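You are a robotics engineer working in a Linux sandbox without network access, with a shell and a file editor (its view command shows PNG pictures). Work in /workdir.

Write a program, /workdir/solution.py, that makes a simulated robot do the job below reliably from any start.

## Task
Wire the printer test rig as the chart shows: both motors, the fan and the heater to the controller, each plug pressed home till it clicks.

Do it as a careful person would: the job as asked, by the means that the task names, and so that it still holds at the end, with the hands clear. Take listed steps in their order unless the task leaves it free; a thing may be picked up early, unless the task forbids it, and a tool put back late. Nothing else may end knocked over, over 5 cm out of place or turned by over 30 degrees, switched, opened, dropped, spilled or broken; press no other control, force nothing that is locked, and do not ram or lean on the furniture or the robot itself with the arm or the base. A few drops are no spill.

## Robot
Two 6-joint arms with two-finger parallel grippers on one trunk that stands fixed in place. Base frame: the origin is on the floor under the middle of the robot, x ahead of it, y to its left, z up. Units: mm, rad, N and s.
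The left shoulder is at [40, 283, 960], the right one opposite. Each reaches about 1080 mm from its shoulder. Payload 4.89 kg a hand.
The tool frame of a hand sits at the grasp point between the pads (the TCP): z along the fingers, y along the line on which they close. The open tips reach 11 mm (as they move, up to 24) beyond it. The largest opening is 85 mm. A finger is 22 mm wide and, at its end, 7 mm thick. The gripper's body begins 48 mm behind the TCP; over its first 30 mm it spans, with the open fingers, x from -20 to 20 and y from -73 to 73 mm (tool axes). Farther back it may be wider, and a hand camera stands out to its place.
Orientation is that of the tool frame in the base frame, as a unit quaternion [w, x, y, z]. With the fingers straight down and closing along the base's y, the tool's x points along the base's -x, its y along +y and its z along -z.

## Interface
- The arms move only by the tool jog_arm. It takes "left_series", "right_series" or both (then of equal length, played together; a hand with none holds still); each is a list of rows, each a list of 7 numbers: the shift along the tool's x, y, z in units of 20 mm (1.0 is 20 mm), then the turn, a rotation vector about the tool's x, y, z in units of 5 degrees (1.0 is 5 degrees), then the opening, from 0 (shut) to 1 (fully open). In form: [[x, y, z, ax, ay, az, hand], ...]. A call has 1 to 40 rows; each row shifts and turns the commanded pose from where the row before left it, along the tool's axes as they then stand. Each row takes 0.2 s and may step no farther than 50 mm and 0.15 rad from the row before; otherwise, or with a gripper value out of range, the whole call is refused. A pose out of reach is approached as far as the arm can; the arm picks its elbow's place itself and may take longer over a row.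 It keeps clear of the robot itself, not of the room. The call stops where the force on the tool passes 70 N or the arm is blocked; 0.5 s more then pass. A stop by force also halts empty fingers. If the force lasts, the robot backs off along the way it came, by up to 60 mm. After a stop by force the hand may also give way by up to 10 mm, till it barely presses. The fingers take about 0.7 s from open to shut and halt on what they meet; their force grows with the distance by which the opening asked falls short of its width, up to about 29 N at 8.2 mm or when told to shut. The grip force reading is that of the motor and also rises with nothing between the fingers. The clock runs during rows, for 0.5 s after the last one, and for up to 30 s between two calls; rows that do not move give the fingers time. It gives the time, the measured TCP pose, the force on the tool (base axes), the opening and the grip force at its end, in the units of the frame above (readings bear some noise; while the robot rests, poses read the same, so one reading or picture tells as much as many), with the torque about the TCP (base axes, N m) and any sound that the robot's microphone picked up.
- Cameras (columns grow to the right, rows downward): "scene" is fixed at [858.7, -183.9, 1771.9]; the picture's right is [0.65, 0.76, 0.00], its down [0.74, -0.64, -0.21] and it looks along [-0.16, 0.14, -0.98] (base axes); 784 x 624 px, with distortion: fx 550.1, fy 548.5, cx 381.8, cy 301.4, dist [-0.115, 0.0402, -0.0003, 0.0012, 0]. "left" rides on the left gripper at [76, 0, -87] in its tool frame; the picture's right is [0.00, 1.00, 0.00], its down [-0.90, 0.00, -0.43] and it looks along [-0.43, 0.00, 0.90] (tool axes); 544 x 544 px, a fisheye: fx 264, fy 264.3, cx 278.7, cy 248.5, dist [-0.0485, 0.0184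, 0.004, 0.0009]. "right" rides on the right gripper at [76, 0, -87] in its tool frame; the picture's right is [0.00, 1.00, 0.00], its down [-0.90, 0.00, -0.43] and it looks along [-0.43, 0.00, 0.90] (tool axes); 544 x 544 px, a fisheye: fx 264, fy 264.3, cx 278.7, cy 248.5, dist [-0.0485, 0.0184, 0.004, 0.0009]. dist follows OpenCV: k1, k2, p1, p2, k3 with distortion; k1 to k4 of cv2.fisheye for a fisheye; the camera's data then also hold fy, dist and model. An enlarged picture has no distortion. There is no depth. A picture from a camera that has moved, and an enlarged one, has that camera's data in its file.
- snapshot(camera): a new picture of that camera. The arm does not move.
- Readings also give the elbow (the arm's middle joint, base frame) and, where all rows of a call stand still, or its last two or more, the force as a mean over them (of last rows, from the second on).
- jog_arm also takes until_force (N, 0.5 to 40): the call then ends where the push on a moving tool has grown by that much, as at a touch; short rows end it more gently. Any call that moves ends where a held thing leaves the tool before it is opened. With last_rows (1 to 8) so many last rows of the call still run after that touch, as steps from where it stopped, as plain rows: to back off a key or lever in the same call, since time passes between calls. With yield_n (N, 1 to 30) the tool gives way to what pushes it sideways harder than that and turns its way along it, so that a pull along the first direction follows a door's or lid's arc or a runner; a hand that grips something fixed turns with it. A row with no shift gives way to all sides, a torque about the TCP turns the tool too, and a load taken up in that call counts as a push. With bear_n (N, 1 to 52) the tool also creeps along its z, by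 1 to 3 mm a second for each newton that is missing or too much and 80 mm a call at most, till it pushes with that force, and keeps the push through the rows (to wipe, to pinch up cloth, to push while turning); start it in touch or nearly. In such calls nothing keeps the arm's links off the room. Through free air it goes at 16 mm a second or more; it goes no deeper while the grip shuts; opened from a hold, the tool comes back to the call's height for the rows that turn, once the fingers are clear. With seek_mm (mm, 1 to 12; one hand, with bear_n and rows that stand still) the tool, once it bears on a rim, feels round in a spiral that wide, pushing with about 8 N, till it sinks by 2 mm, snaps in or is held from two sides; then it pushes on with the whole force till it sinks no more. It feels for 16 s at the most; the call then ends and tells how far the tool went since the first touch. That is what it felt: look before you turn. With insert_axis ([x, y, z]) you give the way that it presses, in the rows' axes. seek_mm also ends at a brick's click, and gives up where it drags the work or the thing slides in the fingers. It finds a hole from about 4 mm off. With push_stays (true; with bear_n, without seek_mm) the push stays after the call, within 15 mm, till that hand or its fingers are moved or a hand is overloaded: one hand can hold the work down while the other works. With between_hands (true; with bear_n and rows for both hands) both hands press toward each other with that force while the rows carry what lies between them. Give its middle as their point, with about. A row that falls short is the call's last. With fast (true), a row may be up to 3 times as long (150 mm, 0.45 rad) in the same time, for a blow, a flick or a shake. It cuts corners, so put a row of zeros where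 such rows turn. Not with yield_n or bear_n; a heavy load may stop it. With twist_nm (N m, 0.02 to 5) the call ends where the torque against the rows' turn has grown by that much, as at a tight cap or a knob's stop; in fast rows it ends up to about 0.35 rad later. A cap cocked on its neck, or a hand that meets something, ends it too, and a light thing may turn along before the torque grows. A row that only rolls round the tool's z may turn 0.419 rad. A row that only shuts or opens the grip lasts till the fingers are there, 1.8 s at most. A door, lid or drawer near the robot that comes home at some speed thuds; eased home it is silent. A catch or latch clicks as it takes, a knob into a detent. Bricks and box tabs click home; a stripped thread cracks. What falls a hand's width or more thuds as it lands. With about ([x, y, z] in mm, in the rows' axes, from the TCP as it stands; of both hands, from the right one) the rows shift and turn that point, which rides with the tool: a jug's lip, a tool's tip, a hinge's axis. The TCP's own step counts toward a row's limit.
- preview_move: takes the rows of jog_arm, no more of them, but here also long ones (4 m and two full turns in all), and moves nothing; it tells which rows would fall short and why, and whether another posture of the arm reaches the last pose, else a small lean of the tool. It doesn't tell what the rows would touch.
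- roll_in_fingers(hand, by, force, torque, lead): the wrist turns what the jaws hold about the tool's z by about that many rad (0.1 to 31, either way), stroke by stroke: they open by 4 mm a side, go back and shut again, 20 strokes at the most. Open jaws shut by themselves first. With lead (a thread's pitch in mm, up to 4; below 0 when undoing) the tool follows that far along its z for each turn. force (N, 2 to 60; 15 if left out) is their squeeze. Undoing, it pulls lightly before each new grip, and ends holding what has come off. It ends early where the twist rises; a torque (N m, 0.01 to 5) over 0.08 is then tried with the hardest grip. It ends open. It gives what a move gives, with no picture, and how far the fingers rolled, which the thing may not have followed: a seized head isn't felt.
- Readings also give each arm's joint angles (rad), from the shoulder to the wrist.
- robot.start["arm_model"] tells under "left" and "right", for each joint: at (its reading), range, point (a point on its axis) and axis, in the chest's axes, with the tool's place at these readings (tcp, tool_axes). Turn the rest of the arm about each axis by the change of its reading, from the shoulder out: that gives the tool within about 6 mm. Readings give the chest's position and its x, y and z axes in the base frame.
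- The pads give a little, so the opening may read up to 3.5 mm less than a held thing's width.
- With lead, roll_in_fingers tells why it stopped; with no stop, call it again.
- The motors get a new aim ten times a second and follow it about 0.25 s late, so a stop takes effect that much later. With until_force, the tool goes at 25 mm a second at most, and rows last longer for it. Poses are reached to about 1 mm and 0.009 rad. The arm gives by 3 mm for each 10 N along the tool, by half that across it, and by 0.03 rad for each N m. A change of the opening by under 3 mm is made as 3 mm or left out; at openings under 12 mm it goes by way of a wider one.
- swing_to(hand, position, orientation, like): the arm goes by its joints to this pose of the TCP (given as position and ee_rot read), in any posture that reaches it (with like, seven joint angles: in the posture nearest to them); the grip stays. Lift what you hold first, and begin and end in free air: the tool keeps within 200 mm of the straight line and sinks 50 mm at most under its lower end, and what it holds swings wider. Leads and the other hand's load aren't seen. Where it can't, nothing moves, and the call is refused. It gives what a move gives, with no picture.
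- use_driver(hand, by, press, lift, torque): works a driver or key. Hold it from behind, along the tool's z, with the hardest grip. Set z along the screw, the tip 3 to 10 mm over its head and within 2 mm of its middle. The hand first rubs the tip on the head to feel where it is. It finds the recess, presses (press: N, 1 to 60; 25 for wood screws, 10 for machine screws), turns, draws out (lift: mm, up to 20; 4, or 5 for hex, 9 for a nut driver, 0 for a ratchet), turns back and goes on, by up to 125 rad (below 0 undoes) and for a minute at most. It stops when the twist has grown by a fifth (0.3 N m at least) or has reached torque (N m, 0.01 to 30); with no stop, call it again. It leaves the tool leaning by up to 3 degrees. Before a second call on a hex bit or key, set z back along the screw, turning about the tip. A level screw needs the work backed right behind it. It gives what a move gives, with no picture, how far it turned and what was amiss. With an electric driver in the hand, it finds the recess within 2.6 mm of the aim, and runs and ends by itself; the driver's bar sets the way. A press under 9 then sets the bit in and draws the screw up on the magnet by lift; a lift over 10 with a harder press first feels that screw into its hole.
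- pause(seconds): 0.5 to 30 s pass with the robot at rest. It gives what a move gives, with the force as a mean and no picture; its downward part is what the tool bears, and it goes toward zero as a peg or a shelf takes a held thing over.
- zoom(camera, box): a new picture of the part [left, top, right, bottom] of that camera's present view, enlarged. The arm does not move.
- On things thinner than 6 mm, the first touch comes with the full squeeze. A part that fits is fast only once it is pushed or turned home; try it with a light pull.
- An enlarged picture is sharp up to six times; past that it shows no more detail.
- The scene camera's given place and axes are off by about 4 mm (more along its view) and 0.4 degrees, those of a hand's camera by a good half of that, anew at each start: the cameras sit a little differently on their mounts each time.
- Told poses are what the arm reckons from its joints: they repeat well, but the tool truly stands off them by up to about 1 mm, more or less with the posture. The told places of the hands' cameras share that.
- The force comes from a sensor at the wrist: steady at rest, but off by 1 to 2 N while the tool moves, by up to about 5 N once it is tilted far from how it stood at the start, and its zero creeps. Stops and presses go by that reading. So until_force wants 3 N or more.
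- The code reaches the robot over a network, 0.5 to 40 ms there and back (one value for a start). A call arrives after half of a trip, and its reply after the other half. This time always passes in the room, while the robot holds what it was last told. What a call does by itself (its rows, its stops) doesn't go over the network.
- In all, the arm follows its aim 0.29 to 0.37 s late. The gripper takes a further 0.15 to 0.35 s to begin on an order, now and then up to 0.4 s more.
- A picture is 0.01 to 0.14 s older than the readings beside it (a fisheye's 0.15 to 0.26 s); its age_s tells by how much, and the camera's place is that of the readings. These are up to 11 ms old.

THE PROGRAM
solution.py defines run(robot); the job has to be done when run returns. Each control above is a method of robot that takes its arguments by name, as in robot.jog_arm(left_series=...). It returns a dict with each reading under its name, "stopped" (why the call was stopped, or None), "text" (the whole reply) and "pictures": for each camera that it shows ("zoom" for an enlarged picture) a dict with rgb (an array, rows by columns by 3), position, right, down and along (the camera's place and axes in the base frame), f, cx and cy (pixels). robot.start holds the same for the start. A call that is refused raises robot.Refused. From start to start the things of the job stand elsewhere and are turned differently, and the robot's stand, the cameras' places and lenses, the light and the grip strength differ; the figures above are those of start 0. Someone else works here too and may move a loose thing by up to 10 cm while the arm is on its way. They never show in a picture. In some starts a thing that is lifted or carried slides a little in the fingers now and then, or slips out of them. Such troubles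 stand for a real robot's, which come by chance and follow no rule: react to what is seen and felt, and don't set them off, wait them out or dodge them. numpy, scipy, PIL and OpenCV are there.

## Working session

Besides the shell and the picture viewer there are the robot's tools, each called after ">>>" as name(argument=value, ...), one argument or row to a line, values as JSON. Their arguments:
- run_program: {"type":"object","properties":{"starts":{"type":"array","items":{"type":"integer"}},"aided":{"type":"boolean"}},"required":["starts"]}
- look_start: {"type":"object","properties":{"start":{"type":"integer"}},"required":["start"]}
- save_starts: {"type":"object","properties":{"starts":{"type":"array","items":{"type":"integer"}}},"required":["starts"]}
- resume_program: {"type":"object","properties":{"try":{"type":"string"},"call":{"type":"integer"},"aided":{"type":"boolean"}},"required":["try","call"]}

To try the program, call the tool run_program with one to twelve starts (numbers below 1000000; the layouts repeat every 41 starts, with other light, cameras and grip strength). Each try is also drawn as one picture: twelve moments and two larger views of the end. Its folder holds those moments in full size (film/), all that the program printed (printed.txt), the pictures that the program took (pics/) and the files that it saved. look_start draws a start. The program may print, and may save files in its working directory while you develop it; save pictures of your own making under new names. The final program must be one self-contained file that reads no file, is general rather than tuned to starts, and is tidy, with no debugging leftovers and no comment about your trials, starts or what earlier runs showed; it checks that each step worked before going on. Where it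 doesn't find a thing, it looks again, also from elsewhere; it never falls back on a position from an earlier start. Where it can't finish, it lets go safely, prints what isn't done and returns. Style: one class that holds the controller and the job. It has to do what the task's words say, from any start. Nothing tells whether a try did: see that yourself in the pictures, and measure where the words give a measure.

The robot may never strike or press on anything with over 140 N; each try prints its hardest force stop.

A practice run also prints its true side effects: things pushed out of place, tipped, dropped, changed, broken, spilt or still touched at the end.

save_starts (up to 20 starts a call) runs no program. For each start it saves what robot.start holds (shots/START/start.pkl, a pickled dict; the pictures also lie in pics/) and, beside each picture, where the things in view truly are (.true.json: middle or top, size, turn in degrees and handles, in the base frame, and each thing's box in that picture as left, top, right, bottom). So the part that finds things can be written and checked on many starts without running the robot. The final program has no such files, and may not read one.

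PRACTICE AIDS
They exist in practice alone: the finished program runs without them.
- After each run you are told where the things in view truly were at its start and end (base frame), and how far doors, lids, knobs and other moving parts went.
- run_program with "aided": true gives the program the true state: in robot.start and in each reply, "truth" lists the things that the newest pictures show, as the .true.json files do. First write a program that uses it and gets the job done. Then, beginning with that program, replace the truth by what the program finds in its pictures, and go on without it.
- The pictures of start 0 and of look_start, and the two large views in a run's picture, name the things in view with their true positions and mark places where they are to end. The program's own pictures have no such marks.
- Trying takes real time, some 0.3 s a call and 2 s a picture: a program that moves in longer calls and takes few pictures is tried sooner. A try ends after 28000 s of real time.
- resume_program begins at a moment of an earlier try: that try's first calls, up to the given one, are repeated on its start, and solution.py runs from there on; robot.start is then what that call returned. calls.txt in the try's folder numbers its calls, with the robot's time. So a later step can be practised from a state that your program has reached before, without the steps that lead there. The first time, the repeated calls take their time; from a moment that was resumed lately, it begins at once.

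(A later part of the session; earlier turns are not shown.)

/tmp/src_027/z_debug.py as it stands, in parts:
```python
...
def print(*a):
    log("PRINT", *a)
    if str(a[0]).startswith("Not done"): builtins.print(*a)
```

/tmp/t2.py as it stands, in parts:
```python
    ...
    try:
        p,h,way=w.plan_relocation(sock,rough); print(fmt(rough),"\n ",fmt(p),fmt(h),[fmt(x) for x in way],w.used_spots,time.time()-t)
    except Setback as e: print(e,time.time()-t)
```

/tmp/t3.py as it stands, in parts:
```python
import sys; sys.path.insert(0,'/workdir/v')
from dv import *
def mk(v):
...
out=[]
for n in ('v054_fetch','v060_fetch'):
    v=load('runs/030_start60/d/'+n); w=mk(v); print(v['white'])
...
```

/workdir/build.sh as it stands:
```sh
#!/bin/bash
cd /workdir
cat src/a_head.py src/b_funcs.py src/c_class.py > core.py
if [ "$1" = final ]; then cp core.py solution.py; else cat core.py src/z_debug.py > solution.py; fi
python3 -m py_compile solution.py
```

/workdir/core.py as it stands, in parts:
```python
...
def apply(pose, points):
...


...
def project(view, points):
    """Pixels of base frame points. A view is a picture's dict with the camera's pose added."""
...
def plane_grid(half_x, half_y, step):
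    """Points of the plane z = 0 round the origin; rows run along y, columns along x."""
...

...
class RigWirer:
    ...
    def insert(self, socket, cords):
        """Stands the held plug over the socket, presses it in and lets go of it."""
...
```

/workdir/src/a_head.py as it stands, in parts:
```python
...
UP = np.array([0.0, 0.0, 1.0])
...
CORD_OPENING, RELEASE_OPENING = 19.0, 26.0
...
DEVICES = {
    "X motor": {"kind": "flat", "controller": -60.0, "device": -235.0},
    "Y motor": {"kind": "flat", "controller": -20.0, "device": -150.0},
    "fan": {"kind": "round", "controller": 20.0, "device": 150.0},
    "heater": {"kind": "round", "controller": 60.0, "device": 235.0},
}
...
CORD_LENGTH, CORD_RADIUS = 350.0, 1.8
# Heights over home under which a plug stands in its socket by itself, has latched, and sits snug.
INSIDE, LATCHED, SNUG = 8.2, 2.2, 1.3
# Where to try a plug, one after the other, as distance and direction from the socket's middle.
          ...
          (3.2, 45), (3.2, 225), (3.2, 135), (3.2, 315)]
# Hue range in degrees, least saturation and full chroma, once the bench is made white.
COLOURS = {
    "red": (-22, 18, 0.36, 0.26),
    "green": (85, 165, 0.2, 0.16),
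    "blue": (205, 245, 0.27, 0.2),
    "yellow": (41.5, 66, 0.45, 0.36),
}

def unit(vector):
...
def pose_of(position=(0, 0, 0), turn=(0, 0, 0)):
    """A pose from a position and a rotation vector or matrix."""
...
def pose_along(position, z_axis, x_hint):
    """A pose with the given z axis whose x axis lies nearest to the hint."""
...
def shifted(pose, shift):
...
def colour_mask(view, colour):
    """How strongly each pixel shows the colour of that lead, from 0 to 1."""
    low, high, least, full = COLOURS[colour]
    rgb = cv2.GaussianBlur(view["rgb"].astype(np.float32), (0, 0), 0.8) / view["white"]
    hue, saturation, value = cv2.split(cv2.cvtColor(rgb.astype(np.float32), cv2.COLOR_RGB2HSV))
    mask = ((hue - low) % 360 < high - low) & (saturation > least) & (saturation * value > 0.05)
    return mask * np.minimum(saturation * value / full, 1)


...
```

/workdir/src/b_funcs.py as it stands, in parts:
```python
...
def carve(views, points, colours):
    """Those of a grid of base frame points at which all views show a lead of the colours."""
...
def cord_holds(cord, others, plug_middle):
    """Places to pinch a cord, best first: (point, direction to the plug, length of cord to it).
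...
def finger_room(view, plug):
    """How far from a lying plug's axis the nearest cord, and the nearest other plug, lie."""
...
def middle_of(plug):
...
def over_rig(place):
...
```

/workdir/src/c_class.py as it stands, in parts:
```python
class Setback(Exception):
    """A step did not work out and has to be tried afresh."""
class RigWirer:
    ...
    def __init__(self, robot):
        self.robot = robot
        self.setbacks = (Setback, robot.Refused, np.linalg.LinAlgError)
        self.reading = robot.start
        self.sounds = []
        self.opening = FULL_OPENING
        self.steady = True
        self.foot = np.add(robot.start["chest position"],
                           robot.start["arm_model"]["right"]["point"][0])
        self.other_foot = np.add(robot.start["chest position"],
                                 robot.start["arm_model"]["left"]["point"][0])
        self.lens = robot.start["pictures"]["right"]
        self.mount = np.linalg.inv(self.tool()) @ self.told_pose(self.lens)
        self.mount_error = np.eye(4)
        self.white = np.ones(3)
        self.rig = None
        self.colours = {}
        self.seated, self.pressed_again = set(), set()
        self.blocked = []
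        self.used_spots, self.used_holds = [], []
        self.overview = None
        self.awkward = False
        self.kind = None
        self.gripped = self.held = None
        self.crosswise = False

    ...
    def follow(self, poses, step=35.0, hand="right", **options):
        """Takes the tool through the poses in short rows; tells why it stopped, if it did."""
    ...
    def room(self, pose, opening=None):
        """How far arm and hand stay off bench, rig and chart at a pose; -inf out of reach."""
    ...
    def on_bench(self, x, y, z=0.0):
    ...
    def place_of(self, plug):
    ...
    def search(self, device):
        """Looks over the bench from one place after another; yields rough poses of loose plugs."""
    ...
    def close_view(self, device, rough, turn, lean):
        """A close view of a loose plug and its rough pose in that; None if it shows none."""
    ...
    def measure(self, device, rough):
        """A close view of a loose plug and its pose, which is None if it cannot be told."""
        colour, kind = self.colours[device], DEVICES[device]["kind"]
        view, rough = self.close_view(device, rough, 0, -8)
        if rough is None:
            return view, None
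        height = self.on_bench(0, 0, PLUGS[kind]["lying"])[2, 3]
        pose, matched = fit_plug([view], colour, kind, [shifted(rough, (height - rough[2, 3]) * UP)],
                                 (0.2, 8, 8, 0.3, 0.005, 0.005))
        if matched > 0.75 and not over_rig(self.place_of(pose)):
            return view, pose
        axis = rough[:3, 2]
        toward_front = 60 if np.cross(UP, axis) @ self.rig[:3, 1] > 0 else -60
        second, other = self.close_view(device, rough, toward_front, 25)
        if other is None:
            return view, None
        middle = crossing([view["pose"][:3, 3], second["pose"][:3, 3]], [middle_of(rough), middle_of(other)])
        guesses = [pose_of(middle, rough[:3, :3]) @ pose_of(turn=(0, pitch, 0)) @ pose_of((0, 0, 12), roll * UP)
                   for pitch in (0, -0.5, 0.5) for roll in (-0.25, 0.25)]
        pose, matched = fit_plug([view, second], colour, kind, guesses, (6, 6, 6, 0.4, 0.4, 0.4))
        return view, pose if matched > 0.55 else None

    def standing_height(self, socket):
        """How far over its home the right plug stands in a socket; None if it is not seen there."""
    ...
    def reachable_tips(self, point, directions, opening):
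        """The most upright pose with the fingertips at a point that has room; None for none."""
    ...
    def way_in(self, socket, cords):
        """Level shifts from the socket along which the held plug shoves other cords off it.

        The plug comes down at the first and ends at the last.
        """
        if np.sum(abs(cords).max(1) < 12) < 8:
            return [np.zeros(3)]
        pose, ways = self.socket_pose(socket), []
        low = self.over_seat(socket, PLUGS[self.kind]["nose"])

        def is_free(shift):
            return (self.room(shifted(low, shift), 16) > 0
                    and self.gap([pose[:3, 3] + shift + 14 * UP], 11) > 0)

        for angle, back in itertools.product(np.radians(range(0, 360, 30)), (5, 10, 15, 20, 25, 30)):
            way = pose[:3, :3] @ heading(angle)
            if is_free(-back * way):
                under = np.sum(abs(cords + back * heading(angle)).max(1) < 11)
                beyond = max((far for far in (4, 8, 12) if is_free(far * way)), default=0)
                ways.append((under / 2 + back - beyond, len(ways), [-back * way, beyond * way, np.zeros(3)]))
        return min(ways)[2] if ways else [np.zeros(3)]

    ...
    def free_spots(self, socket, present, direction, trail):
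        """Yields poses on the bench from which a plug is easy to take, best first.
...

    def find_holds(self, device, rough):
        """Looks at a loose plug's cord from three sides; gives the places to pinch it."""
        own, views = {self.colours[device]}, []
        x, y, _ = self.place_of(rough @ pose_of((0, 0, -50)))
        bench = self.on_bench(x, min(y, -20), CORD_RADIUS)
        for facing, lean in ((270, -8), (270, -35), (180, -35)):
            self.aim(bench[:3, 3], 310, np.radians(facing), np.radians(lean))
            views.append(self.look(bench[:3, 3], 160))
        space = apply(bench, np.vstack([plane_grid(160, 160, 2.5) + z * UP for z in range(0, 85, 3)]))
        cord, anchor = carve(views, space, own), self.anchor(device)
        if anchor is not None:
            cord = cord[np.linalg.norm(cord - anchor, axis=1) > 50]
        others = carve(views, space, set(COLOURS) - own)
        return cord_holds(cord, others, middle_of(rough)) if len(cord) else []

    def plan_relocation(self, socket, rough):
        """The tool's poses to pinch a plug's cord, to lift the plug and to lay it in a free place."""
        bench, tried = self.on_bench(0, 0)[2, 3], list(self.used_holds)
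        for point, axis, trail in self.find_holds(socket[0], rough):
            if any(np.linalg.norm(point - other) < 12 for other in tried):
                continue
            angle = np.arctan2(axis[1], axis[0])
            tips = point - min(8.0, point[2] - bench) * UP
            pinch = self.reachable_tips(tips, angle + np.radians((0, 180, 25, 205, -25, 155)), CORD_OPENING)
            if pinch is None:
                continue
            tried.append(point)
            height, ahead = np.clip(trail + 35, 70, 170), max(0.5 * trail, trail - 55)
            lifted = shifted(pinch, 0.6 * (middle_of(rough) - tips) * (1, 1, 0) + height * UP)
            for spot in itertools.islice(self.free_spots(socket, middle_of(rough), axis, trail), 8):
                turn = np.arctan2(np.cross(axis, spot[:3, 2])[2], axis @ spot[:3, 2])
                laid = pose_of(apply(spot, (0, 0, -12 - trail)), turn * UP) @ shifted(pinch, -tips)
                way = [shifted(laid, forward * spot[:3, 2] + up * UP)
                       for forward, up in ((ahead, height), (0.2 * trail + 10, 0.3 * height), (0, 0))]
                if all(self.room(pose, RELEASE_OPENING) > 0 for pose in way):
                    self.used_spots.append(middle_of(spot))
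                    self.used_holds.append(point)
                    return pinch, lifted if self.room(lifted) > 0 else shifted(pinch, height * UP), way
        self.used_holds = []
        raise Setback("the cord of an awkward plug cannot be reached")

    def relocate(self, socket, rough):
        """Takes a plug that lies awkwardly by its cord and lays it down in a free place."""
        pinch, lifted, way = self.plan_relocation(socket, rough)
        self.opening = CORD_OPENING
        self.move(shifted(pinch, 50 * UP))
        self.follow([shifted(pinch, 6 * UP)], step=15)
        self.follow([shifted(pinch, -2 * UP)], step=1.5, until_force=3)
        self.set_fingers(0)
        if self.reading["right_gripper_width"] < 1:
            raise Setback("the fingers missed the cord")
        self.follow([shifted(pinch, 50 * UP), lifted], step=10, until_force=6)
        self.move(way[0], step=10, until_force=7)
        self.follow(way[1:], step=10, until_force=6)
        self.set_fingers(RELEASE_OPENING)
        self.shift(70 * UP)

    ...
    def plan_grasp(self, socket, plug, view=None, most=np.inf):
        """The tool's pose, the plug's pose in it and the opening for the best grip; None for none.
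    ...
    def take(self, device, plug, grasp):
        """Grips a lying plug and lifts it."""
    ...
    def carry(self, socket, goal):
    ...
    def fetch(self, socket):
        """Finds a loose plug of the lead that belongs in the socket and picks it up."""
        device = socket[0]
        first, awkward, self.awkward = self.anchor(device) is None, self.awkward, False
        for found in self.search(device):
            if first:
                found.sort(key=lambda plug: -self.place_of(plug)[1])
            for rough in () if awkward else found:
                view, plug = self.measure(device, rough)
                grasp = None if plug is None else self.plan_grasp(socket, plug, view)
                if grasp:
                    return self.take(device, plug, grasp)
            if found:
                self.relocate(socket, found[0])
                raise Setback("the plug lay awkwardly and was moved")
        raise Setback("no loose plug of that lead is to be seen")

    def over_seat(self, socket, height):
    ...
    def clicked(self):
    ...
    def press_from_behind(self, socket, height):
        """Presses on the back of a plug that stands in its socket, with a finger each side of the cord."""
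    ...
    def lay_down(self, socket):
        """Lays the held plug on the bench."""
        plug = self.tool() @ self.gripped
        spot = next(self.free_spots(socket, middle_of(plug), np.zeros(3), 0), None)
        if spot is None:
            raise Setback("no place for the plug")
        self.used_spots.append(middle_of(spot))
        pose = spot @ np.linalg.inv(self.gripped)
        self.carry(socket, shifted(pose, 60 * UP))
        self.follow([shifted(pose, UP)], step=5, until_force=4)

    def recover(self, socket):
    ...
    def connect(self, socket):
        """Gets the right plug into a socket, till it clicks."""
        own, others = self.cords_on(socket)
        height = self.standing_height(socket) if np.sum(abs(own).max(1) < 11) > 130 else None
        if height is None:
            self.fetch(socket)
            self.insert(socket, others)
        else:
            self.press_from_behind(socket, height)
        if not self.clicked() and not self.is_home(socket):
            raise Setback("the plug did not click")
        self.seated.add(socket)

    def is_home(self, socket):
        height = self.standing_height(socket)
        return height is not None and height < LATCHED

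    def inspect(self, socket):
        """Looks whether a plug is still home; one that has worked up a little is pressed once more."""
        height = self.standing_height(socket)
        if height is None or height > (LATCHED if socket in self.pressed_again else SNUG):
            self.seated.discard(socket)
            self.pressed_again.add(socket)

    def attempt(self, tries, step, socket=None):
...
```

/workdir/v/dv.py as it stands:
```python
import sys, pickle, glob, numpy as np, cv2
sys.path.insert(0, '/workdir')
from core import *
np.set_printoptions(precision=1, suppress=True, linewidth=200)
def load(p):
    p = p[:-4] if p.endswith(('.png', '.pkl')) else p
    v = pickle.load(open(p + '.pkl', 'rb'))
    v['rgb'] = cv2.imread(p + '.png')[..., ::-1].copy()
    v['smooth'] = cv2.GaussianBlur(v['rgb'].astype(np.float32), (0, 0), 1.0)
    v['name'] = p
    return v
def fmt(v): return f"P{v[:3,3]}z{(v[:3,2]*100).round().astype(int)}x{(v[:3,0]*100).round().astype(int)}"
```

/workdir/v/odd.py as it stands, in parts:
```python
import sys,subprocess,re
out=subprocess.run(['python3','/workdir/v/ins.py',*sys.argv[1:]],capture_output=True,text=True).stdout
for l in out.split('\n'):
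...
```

View /tmp/m.png

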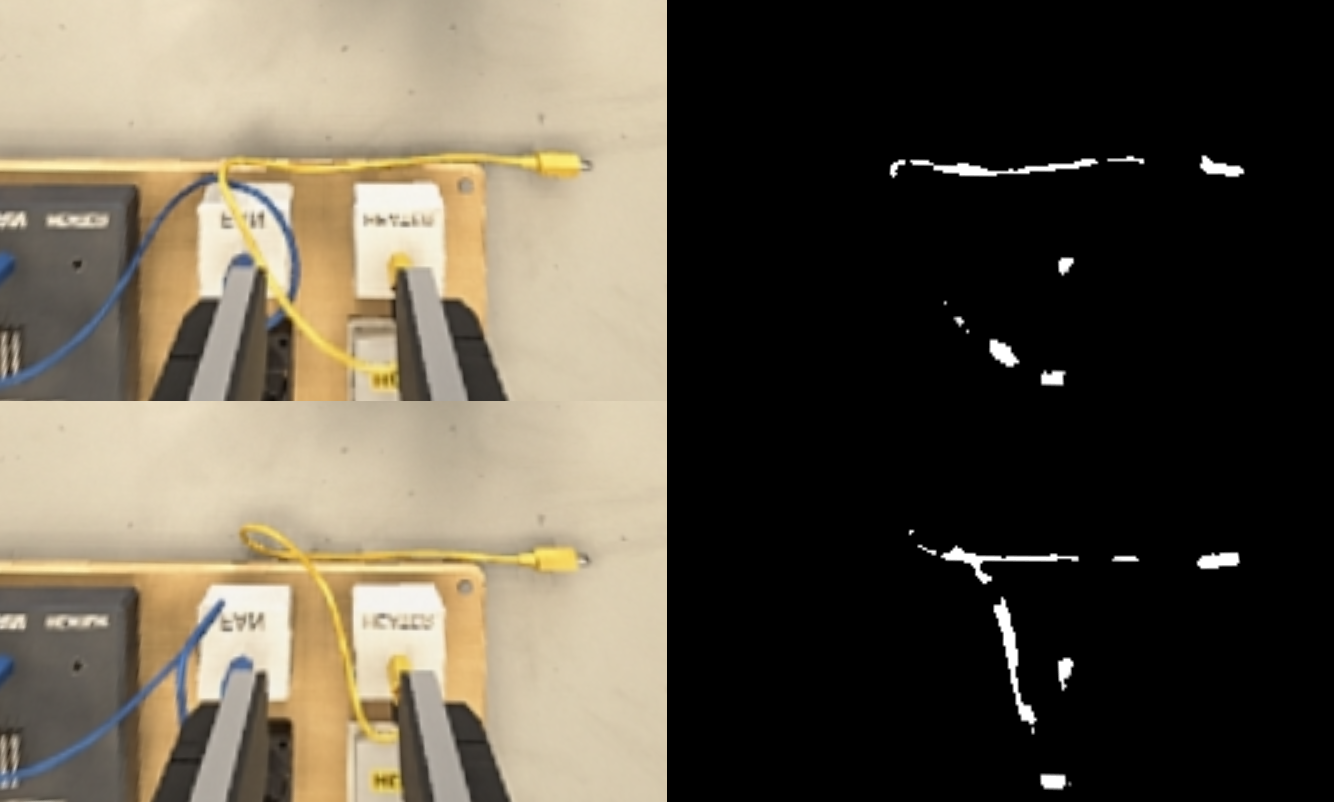

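```bash
cd /workdir && cat > /tmp/t4.py <<'E'
import sys; sys.path.insert(0,'/workdir/v')
from dv import *
res=[]
tiles=[]
for run in sorted(glob.glob('runs/02[789]_*')+glob.glob('runs/03*')):
    Y=[];W=[]
    for f in sorted(glob.glob(run+'/d/*_fetch.png')+glob.glob(run+'/d/*_plan_relocation.png')+glob.glob(run+'/d/*_cords_on.png')):
        v=load(f); tr=pickle.load(open(f[:-4]+'.truth','rb'))
        rgb=cv2.GaussianBlur(v['rgb'].astype(np.float32),(0,0),0.8)/v['white']
        hsv=cv2.cvtColor(rgb.astype(np.float32),cv2.COLOR_RGB2HSV)
        def at(P):
            px=project(v,P).round().astype(int); ok=((px>0)&(px<np.array(hsv.shape[1::-1]))).all(1); px=px[ok]; return hsv[px[:,1],px[:,0]]
        for t in tr:
            if t['name']=='yellow plug' and t['centre'][2]<750:
                h=at(np.array(t['centre'])+plane_grid(3,3,1).reshape(-1,3)); Y.append(h[(h[:,1]>0.15)&(h[:,0]>30)&(h[:,0]<75)])
        if not any(s[0]=='heater' for s in v['seated']):
            h=at(apply(v['rig'],plane_grid(283,78,2).reshape(-1,3)+(0,40,-30))); W.append(h[(h[:,1]>0.25)&(h[:,0]>25)&(h[:,0]<75)&(h[:,2]>0.3)])
    Y=np.vstack(Y);W=np.vstack(W)
    print(run[5:],v['white'].round(),'Y h',np.percentile(Y[:,0],[5,50,95]).round(),'s',(np.percentile(Y[:,1],[5,50,95])*100).round(),' W h',np.percentile(W[:,0],[50,90,97]).round(),'s',(np.percentile(W[:,1],[5,50,95])*100).round())
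    res.append((Y,W))
img=np.zeros((700,1000,3),np.uint8)
for c,k in ((2,1),(1,0)):
    A=np.vstack([r[k] for r in res]); H,_,_=np.histogram2d(A[:,1],A[:,0],[140,200],[[0.15,0.85],[25,75]])
    img[...,c]=cv2.resize((np.log1p(H)/np.log1p(H.max())*255).astype(np.uint8),(1000,700),interpolation=cv2.INTER_NEAREST)
for h in range(30,75,5): cv2.putText(img,str(h),((h-25)*20,15),0,0.5,(255,255,255))
for s in range(20,85,10): cv2.putText(img,str(s),(0,(s-15)*10),0,0.5,(255,255,255))
cv2.imwrite('/tmp/m.png',img)
E
python3 /tmp/t4.py
```

```text
027_start1 [197. 180. 156.] Y h [45. 47. 48.] s [45. 61. 68.]  W h [36. 37. 41.] s [28. 39. 43.]
027_start10 [159. 149. 135.] Y h [45. 46. 47.] s [55. 64. 68.]  W h [36. 37. 40.] s [28. 40. 43.]
027_start15 [206. 192. 169.] Y h [43. 47. 49.] s [36. 60. 65.]  W h [36. 37. 40.] s [28. 38. 43.]
027_start2 [178. 162. 140.] Y h [45. 46. 48.] s [53. 61. 67.]  W h [36. 37. 42.] s [28. 39. 44.]
027_start5 [172. 158. 133.] Y h [46. 48. 53.] s [46. 61. 68.]  W h [36. 38. 40.] s [28. 40. 45.]
027_start6 [151. 143. 129.] Y h [43. 45. 46.] s [53. 62. 69.]  W h [34. 36. 38.] s [28. 39. 44.]
028_start41 [163. 154. 131.] Y h [45. 46. 48.] s [56. 64. 68.]  W h [36. 37. 38.] s [28. 38. 42.]
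028_start45 [227. 215. 192.] Y h [45. 49. 56.] s [38. 55. 66.]  W h [36. 39. 43.] s [27. 36. 41.]
028_start48 [205. 197. 179.] Y h [45. 48. 57.] s [49. 55. 67.]  W h [36. 37. 41.] s [28. 38. 42.]
028_start49 [179. 168. 143.] Y h [44. 46. 47.] s [42. 63. 68.]  W h [36. 37. 44.] s [28. 38. 42.]
028_start50 [193. 175. 155.] Y h [50. 53. 57.] s [39. 50. 58.]  W h [37. 39. 46.] s [28. 38. 44.]
028_start52 [209. 201. 179.] Y h [48. 50. 53.] s [44. 55. 64.]  W h [36. 38. 42.] s [28. 38. 42.]
028_start53 [207. 203. 178.] Y h [46. 47. 53.] s [46. 55. 64.]  W h [36. 37. 41.] s [27. 36. 41.]
028_start54 [152. 136. 113.] Y h [45. 47. 50.] s [50. 62. 69.]  W h [35. 37. 39.] s [29. 39. 44.]
028_start55 [160. 155. 137.] Y h [45. 46. 46.] s [55. 62. 67.]  W h [35. 37. 38.] s [28. 38. 43.]
028_start57 [150. 141. 123.] Y h [45. 46. 48.] s [48. 57. 66.]  W h [36. 37. 39.] s [28. 38. 44.]
028_start58 [228. 209. 178.] Y h [50. 55. 63.] s [41. 47. 62.]  W h [37. 38. 44.] s [28. 38. 42.]
028_start59 [228. 205. 175.] Y h [45. 47. 62.] s [34. 64. 69.]  W h [36. 37. 39.] s [28. 39. 43.]
029_start42 [170. 159. 141.] Y h [46. 51. 54.] s [33. 49. 65.]  W h [36. 38. 42.] s [28. 38. 43.]
030_start43 [136. 126. 112.] Y h [43. 45. 47.] s [56. 63. 70.]  W h [35. 37. 39.] s [29. 40. 45.]
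030_start44 [177. 164. 145.] Y h [45. 46. 48.] s [47. 54. 66.]  W h [36. 37. 41.] s [28. 38. 43.]
030_start46 [148. 149. 134.] Y h [45. 46. 47.] s [46. 62. 67.]  W h [34. 36. 41.] s [28. 39. 43.]
030_start47 [167. 153. 132.] Y h [45. 46. 47.] s [52. 64. 71.]  W h [36. 37. 44.] s [28. 38. 43.]
030_start51 [162. 152. 127.] Y h [45. 47. 52.] s [55. 62. 68.]  W h [35. 37. 39.] s [28. 40. 44.]
030_start56 [200. 198. 181.] Y h [47. 49. 51.] s [45. 56. 62.]  W h [37. 38. 42.] s [28. 38. 42.]
030_start60 [223. 206. 178.] Y h [48. 54. 65.] s [41. 50. 61.]  W h [37. 39. 44.] s [27. 37. 43.]
030_start82 [192. 169. 147.] Y h [45. 46. 47.] s [53. 63. 69.]  W h [36. 37. 39.] s [28. 39. 43.]
030_start83 [141. 125. 102.] Y h [45. 47. 59.] s [35. 57. 68.]  W h [34. 37. 39.] s [28. 39. 45.]
030_start86 [182. 175. 153.] Y h [46. 47. 50.] s [44. 64. 71.]  W h [37. 38. 41.] s [28. 38. 42.]
030_start88 [175. 163. 142.] Y h [44. 46. 47.] s [50. 59. 68.]  W h [36. 37. 40.] s [28. 38. 42.]
030_start99 [207. 194. 166.] Y h [46. 47. 50.] s [47. 54. 67.]  W h [36. 37. 42.] s [28. 38. 43.]
```

View /tmp/m.png

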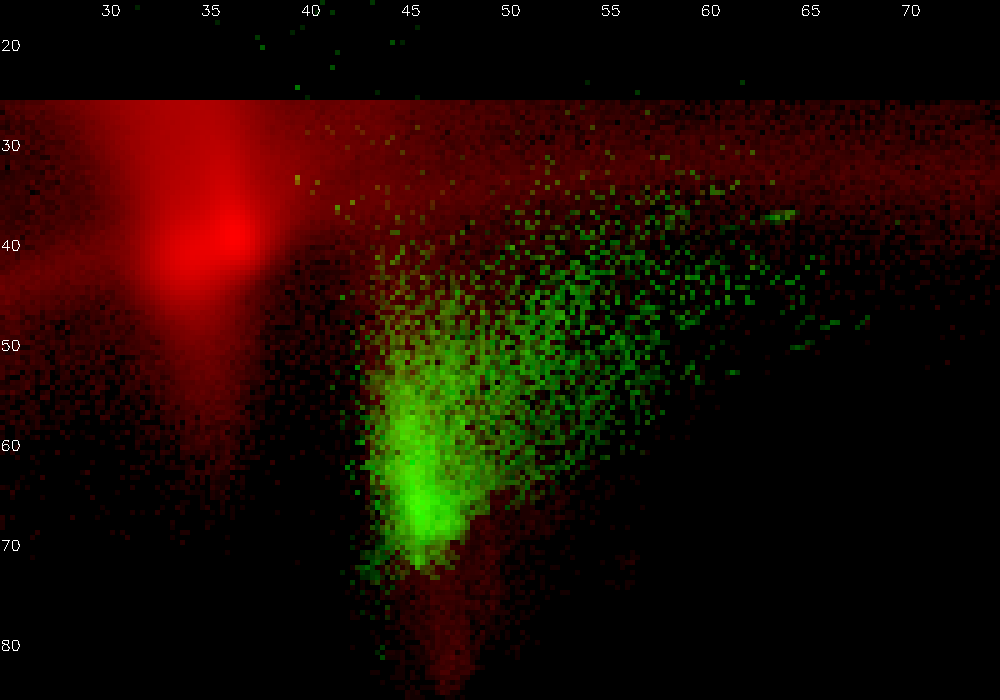

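```bash
cd /workdir && python3 - <<'E'
import re
def sub(path, old, new):
    s=open(path).read(); assert s.count(old)==1,(path,old,s.count(old)); open(path,'w').write(s.replace(old,new))
A,B,C='src/a_head.py','src/b_funcs.py','src/c_class.py'
sub(A,'''# Hue range in degrees, least saturation and full chroma, once the bench is made white.
COLOURS = {
    "red": (-22, 18, 0.36, 0.26),
    "green": (85, 165, 0.2, 0.16),
    "blue": (205, 245, 0.27, 0.2),
    "yellow": (41.5, 66, 0.45, 0.36),
}''','''# Full chroma, then ranges of hue in degrees with their least saturation, the bench being white.
COLOURS = {
    "red": (0.26, (-22, 18, 0.36)),
    "green": (0.16, (85, 165, 0.2)),
    "blue": (0.2, (205, 245, 0.27)),
    "yellow": (0.36, (41.5, 66, 0.45), (49, 70, 0.35)),
}''')
sub(A,'''    low, high, least, full = COLOURS[colour]
''','''    full, *ranges = COLOURS[colour]
''')
sub(A,'''    mask = ((hue - low) % 360 < high - low) & (saturation > least) & (saturation * value > 0.05)
    return mask * np.minimum(saturation * value / full, 1)''','''    mask = np.any([((hue - low) % 360 < high - low) & (saturation > least)
                   for low, high, least in ranges], 0)
    chroma = saturation * value
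    return (mask & (chroma > 0.05)) * np.minimum(chroma / full, 1)''')
sub(A,'''# Heights over home under which a plug stands in its socket by itself, has latched, and sits snug.
INSIDE, LATCHED, SNUG = 8.2, 2.2, 1.3''','''# Heights over home under which a plug stands in its socket by itself, has latched and sits snug,
# and how far it may seem to rise afterwards.
INSIDE, LATCHED, SNUG, PLAY = 8.2, 2.2, 1.5, 0.6''')

sub(C,'''        self.seated, self.pressed_again = set(), set()
''','''        self.seated = {}
''')
sub(C,'''        """A close view of a loose plug and its pose, which is None if it cannot be told."""
        colour, kind = self.colours[device], DEVICES[device]["kind"]
        view, rough = self.close_view(device, rough, 0, -8)
        if rough is None:
            return view, None
''','''        """A loose plug's pose, None if none is there, and a close view of it if the pose is exact."""
        colour, kind = self.colours[device], DEVICES[device]["kind"]
        view, rough = self.close_view(device, rough, 0, -8)
        if rough is None:
            return None, None
''')
sub(C,'''        if matched > 0.75 and not over_rig(self.place_of(pose)):
            return view, pose
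''','''        if matched > 0.75 and not over_rig(self.place_of(pose)):
            return pose, view
''')
sub(C,'''        if other is None:
            return view, None
''','''        if other is None:
            return rough, None
''')
sub(C,'''        return view, pose if matched > 0.55 else None
''','''        return (pose, view) if matched > 0.55 else (rough, None)
''')
sub(C,'''for far in (4, 8, 12) if''','''for far in (4, 8, 12, 16) if''')
sub(C,'''    def find_holds(self, device, rough):
        """Looks at a loose plug's cord from three sides; gives the places to pinch it."""
        own, views = {self.colours[device]}, []
        x, y, _ = self.place_of(rough @ pose_of((0, 0, -50)))
''','''    def find_holds(self, device, plug, view):
        """Yields places to pinch a loose lead as (point, direction to the plug's tip, trail).

        The plug itself comes first if the view shows it free, then its cord as seen from three sides.
        """
        if view is not None and min(finger_room(view, pose_along(plug[:3, 3], plug[:3, 2], UP))) > 27:
            yield middle_of(plug) + 3 * UP, unit(plug[:3, 2] * (1, 1, 0)), 0.0
        own, views = {self.colours[device]}, []
        x, y, _ = self.place_of(plug @ pose_of((0, 0, -50)))
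''')
sub(C,'''        others = carve(views, space, set(COLOURS) - own)
        return cord_holds(cord, others, middle_of(rough)) if len(cord) else []

    def plan_relocation(self, socket, rough):
        """The tool's poses to pinch a plug's cord, to lift the plug and to lay it in a free place."""
        bench, tried = self.on_bench(0, 0)[2, 3], list(self.used_holds)
        for point, axis, trail in self.find_holds(socket[0], rough):
            if any(np.linalg.norm(point - other) < 12 for other in tried):
                continue
            angle = np.arctan2(axis[1], axis[0])
            tips = point - min(8.0, point[2] - bench) * UP
            pinch = self.reachable_tips(tips, angle + np.radians((0, 180, 25, 205, -25, 155)), CORD_OPENING)
''','''        if len(cord):
            yield from cord_holds(cord, carve(views, space, set(COLOURS) - own), middle_of(plug))

    def plan_relocation(self, socket, rough, view):
        """The opening and the tool's poses to pinch a lead, lift its plug and lay it in a free place."""
        bench, tried = self.on_bench(0, 0)[2, 3], list(self.used_holds)
        for point, axis, trail in self.find_holds(socket[0], rough, view):
            if any(np.linalg.norm(point - other) < 12 for other in tried):
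                continue
            opening, skew = (CORD_OPENING, 25) if trail else (RELEASE_OPENING, 12)
            turns = np.radians([side + way * skew for way in (0, 1, -1) for side in (0, 180)])
            tips = point - min(8.0, point[2] - bench) * UP
            pinch = self.reachable_tips(tips, np.arctan2(axis[1], axis[0]) + turns, opening)
''')
sub(C,'''                    return pinch, lifted if self.room(lifted) > 0 else shifted(pinch, height * UP), way
        self.used_holds = []
        raise Setback("the cord of an awkward plug cannot be reached")

    def relocate(self, socket, rough):
        """Takes a plug that lies awkwardly by its cord and lays it down in a free place."""
        pinch, lifted, way = self.plan_relocation(socket, rough)
        self.opening = CORD_OPENING
''','''                    if self.room(lifted) <= 0:
                        lifted = shifted(pinch, height * UP)
                    return opening, pinch, lifted, way
        self.used_holds = []
        raise Setback("an awkward plug cannot be reached")

    def relocate(self, socket, plug, view):
        """Picks up a plug that lies awkwardly, if need be by its cord, and lays it in a free place."""
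        self.opening, pinch, lifted, way = self.plan_relocation(socket, plug, view)
''')
sub(C,'''            raise Setback("the fingers missed the cord")''','''            raise Setback("the fingers missed the lead")''')
sub(C,'''        for found in self.search(device):
            if first:
                found.sort(key=lambda plug: -self.place_of(plug)[1])
            for rough in () if awkward else found:
                view, plug = self.measure(device, rough)
                grasp = None if plug is None else self.plan_grasp(socket, plug, view)
                if grasp:
                    return self.take(device, plug, grasp)
            if found:
                self.relocate(socket, found[0])
                raise Setback("the plug lay awkwardly and was moved")
        raise Setback("no loose plug of that lead is to be seen")
''','''        glimpsed, seen = [], []
        for found in self.search(device):
            if first:
                found.sort(key=lambda plug: -self.place_of(plug)[1])
            for rough in found:
                plug, view = self.measure(device, rough)
                grasp = None if view is None or awkward else self.plan_grasp(socket, plug, view)
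                if grasp:
                    return self.take(device, plug, grasp)
                if plug is None:
                    glimpsed.append((rough, None))
                else:
                    seen.append((plug, view))
            if seen:
                break
        if not seen + glimpsed:
            raise Setback("no loose plug of that lead is to be seen")
        self.relocate(socket, *(seen + glimpsed)[0])
        raise Setback("the plug lay awkwardly and was moved")
''')
sub(C,'''        spot = next(self.free_spots(socket, middle_of(plug), np.zeros(3), 0), None)
        if spot is None:
            raise Setback("no place for the plug")
        self.used_spots.append(middle_of(spot))
        pose = spot @ np.linalg.inv(self.gripped)
        self.carry(socket, shifted(pose, 60 * UP))
        self.follow([shifted(pose, UP)], step=5, until_force=4)
''','''        for spot in self.free_spots(socket, middle_of(plug), np.zeros(3), 0):
            low, high = (shifted(spot @ np.linalg.inv(self.gripped), rise * UP) for rise in (1, 60))
            if min(self.room(low, RELEASE_OPENING), self.room(high)) > 0:
                try:
                    self.carry(socket, high)
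                except Setback:
                    continue
                self.used_spots.append(middle_of(spot))
                self.follow([low], step=5, until_force=4)
                return
        raise Setback("no place for the plug")
''')
sub(C,'''        if height is None:
            self.fetch(socket)
            self.insert(socket, others)
        else:
            self.press_from_behind(socket, height)
        if not self.clicked() and not self.is_home(socket):
            raise Setback("the plug did not click")
        self.seated.add(socket)

    def is_home(self, socket):
        height = self.standing_height(socket)
        return height is not None and height < LATCHED

    def inspect(self, socket):
        """Looks whether a plug is still home; one that has worked up a little is pressed once more."""
        height = self.standing_height(socket)
        if height is None or height > (LATCHED if socket in self.pressed_again else SNUG):
            self.seated.discard(socket)
            self.pressed_again.add(socket)
''','''        highest = SNUG if height is None else LATCHED
        if height is None:
            self.fetch(socket)
            self.insert(socket, others)
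        else:
            self.press_from_behind(socket, height)
        height = self.standing_height(socket)
        if (not self.clicked()) if height is None else height > LATCHED:
            raise Setback("the plug is not home")
        self.seated[socket] = highest if height is None else min(highest, height + PLAY)

    def inspect(self, socket):
        """Looks whether a plug is still as far in as it was; if not, it has to be done again."""
        height = self.standing_height(socket)
        if height is None or height > self.seated[socket]:
            del self.seated[socket]
''')
E
./build.sh && python3 /tmp/t3.py && sed -i 's/w.plan_relocation(sock,rough)/w.plan_relocation(sock,rough,None)[1:]/' /tmp/t2.py && cat v/odd.py
```

```text
[223. 206. 178.]
0.91 P[974.6  39.4 747.5]z[100   0   0]x[  0   0 100]
0.83 P[841.1 161.4 747.5]z[77 64  0]x[  0   0 100]
[962, 35, 747] [221 199 107] [56.2 39.3 99.1]
[842, 140, 750] [171 152 123] [37.1  9.9 76.7]
[760, 140, 750] [183 176 168] [223.6  13.1  94.4]
[223. 206. 178.]
0.83 P[973.1  36.4 747.5]z[100   0   0]x[  0   0 100]
[962, 35, 747] [247 222 101] [ 56.7  48.8 110.8]
[842, 140, 750] [214 195 162] [44.2  5.2 96. ]
[760, 140, 750] [182 175 166] [222.8  12.5  93.3]
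import sys,subprocess,re
out=subprocess.run(['python3','/workdir/v/ins.py',*sys.argv[1:]],capture_output=True,text=True).stdout
for l in out.split('\n'):
    sh=re.findall(r' sh(\S+)',l) if 'real' in l else []
    l2=re.sub(r'( sh\S+)+ real.*','',l)
    if not re.fullmatch(r'\S+ #\d+ (cover\S+ )?m take h\S+ h\S+ \* in',l2): print(l2[:260])
    if sh: print('   final',' '.join(sh[-8:]))
```

View /tmp/m.png

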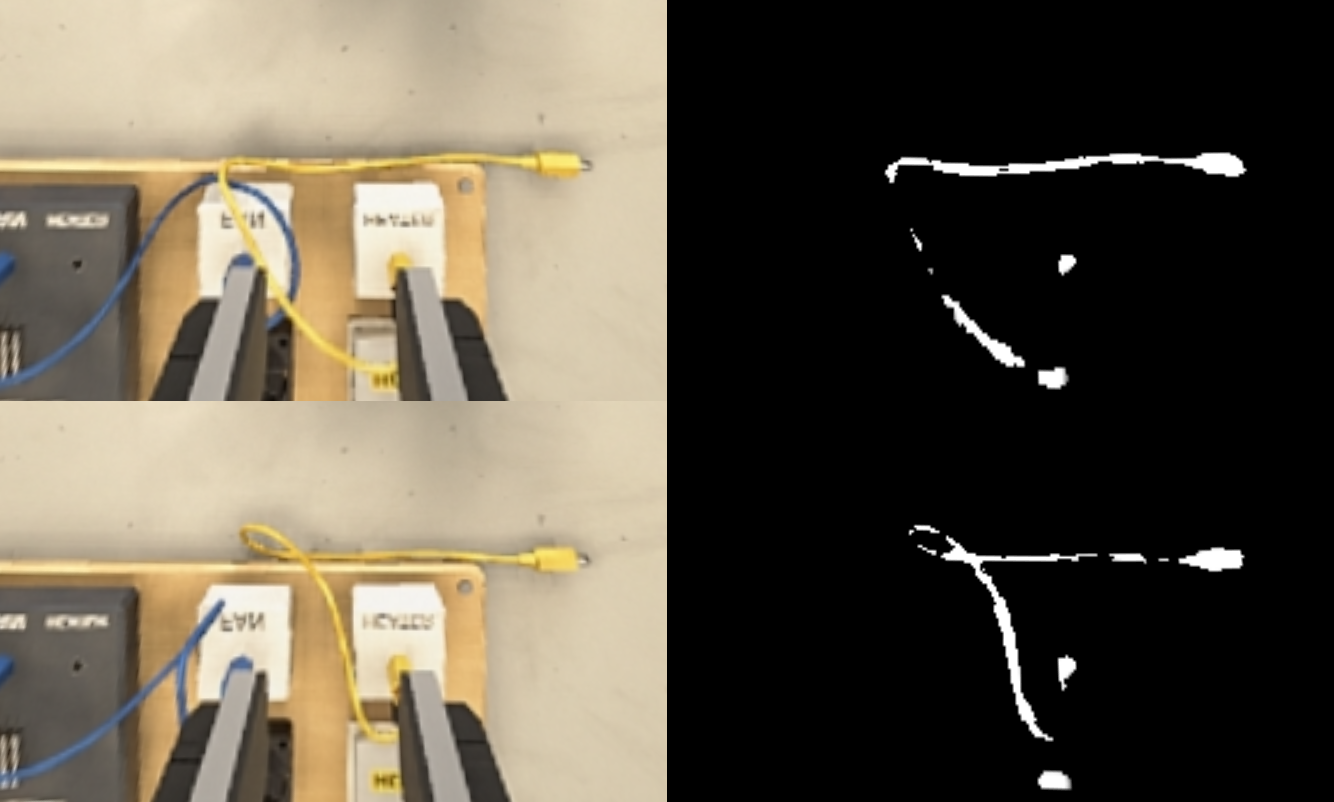

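```bash
cd /workdir && python3 - <<'E'
def sub(path, old, new):
    s=open(path).read(); assert s.count(old)==1,(path,old,s.count(old)); open(path,'w').write(s.replace(old,new))
C='src/c_class.py'
sub(C,'''                try:
                    self.carry(socket, high)
                except Setback:
                    continue
                self.used_spots.append(middle_of(spot))
''','''                self.used_spots.append(middle_of(spot))
                self.carry(socket, high)
''')
open('v/odd.py','w').write('''import sys,subprocess,re
out=subprocess.run(['python3','/workdir/v/ins.py',*sys.argv[1:]],capture_output=True,text=True).stdout
base={}
for l in out.split('\\n'):
    if l.startswith('=='): base={}
    m=re.match(r'(\\S+) .* in sh(\\S+)',l)
    if m: base[m[1]]=m[2]
    sh=re.findall(r' sh(\\S+)',l) if 'real' in l else []
    l2=re.sub(r'( sh\\S+)+ real.*',' sh0',l)
    if not re.fullmatch(r'\\S+ #\\d+ (cover\\S+ )?m take h\\S+ h\\S+ \\* in sh\\S+',l2): print(l2[:200])
    if sh: print('   final',' '.join(f'{base.get(k)}>{s}' for k,s in zip(('X,con','X,dev','Y,con','Y,dev','fan,con','fan,dev','heater,con','heater,dev'),sh[-8:])))
''')
E
./build.sh; cat v/ins.py
```

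```text
import sys,re
# one line per attempt
for d in sys.argv[1:]:
    print('==',d)
    L=open(d+'/log.txt').read().split('\n'); cur=None; out=[]; ctx=''; hs=[]; pic=''
    for l in L:
        if l.startswith('> connect'):
            if cur: print(cur,' '.join(out))
            cur=re.sub(r'[\[\]]| motor|troller|ice','',l[10:]); out=[]
        m=re.search(r'pic v(\d+)',l)
        if m: pic=m.group(1)
        m=re.match(r'< cords_on (\d+)',l)
        if m and int(m.group(1))>=8: out.append(f'cover{m.group(1)}@{pic}')
        for k in ('sweep','relocate','lay_down','press_from_behind','draw_clear'):
            if l.startswith('> '+k): out.append(k.upper()+'#'+l.split('#')[-1])
        if l.startswith('> measure'): out.append('m')
        if l.startswith('< twist_in'): out.append('tw'+l[11])
        if 'until_force\': 4} stopped' in l and ctx=='let_go': out.append('HOOK')
        if l.startswith('> '): ctx=l.split()[1]
        if l.startswith('> take'): out.append('take')
        m=re.match(r'< fit_held .*,([-\d.]+),([-\d.]+)\]',l)
        if m: out.append(f"h{pic}:{m.group(2)[1:]}"+('x' if float(m.group(1))>1.5 else ''))
        m=re.match(r'< press (\w+)',l)
        if m: out.append('in' if m.group(1)=='True' else 'RIM')
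        m=re.match(r'< standing_height (\S+)',l)
        if m: out.append('sh'+m.group(1)[:4])
        m=re.search(r'heard: (\w+)',l)
        if m: out.append(m.group(1).upper() if m.group(1)!='snap' else '*')
        if l.startswith('! connect'): out.append('!'+l[18:100])
        if l.startswith('real'): out.append(l)
    print(cur,' '.join(out))
```

>>> run_program(
  starts=[47,82],
  aided=true,
)

```text
start 47: the program ran to its end; ended at 624 s after 386 calls; force stops 0; side effects: none; picture: runs/031_start47/film.png
truly, at the start (base frame, mm): red lead middle [583.0, -127.0, 743.0]; red plug middle [484.0, -180.0, 747.0], turned 16.0 degrees; red plug middle [471.0, -138.0, 747.0], turned 25.0 degrees; green lead middle [455.0, 21.0, 743.0]; green plug middle [364.0, -3.0, 747.0], turned 13.0 degrees; green plug middle [342.0, 35.0, 747.0], turned 70.0 degrees; blue lead middle [810.0, -175.0, 742.0]; blue plug middle [920.0, -194.0, 746.0], turned 139.0 degrees; blue plug middle [919.0, -150.0, 746.0], turned -174.0 degrees; yellow lead middle [791.0, -97.0, 742.0]; yellow plug middle [895.0, -58.0, 746.0], turned -132.0 degrees; yellow plug middle [872.0, -21.0, 746.0], turned -154.0 degrees; wiring chart middle [717.0, 328.0, 873.0], turned 1.0 degrees
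truly, at the end (base frame, mm): red lead middle [564.0, 69.0, 803.0]; red plug middle [620.0, 82.0, 790.0], turned -1.0 degrees; red plug middle [445.0, 82.0, 790.0], turned 0.0 degrees; green lead middle [619.0, 52.0, 794.0]; green plug middle [660.0, 82.0, 791.0], turned -1.0 degrees; green plug middle [530.0, 82.0, 791.0], turned 0.0 degrees; blue lead middle [760.0, 143.0, 830.0]; blue plug middle [700.0, 81.0, 792.0], turned -150.0 degrees; blue plug middle [830.0, 81.0, 792.0], turned -87.0 degrees; yellow lead middle [853.0, 62.0, 799.0]; yellow plug middle [740.0, 81.0, 792.0], turned 122.0 degrees; yellow plug middle [915.0, 82.0, 792.0], turned -100.0 degrees

start 82: the program ran to its end; ended at 676 s after 422 calls; force stops 0; side effects: none; picture: runs/031_start82/film.png
truly, at the start (base frame, mm): red lead middle [513.0, -173.0, 743.0]; red plug middle [400.0, -163.0, 747.0], turned -17.0 degrees; red plug middle [413.0, -121.0, 747.0], turned -8.0 degrees; green lead middle [443.0, -4.0, 743.0]; green plug middle [344.0, -58.0, 747.0], turned 16.0 degrees; green plug middle [330.0, -16.0, 747.0], turned -179.0 degrees; blue lead middle [909.0, -168.0, 742.0]; blue plug middle [1019.0, -149.0, 746.0], turned 159.0 degrees; blue plug middle [1003.0, -108.0, 746.0], turned -154.0 degrees; yellow lead middle [920.0, -49.0, 742.0]; yellow plug middle [1027.0, -19.0, 746.0], turned -137.0 degrees; yellow plug middle [1007.0, 20.0, 746.0], turned -159.0 degrees; wiring chart middle [617.0, 342.0, 873.0], turned 4.0 degrees
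truly, at the end (base frame, mm): red lead middle [541.0, 98.0, 883.0]; red plug middle [620.0, 82.0, 790.0], turned 0.0 degrees; red plug middle [445.0, 82.0, 791.0], turned 0.0 degrees; green lead middle [605.0, 134.0, 817.0]; green plug middle [660.0, 82.0, 790.0], turned -180.0 degrees; green plug middle [530.0, 82.0, 790.0], turned 1.0 degrees; blue lead middle [776.0, 54.0, 793.0]; blue plug middle [700.0, 81.0, 792.0], turned -118.0 degrees; blue plug middle [830.0, 82.0, 792.0], turned -91.0 degrees; yellow lead middle [839.0, 54.0, 813.0]; yellow plug middle [740.0, 81.0, 792.0], turned -149.0 degrees; yellow plug middle [915.0, 82.0, 792.0], turned -102.0 degrees
```

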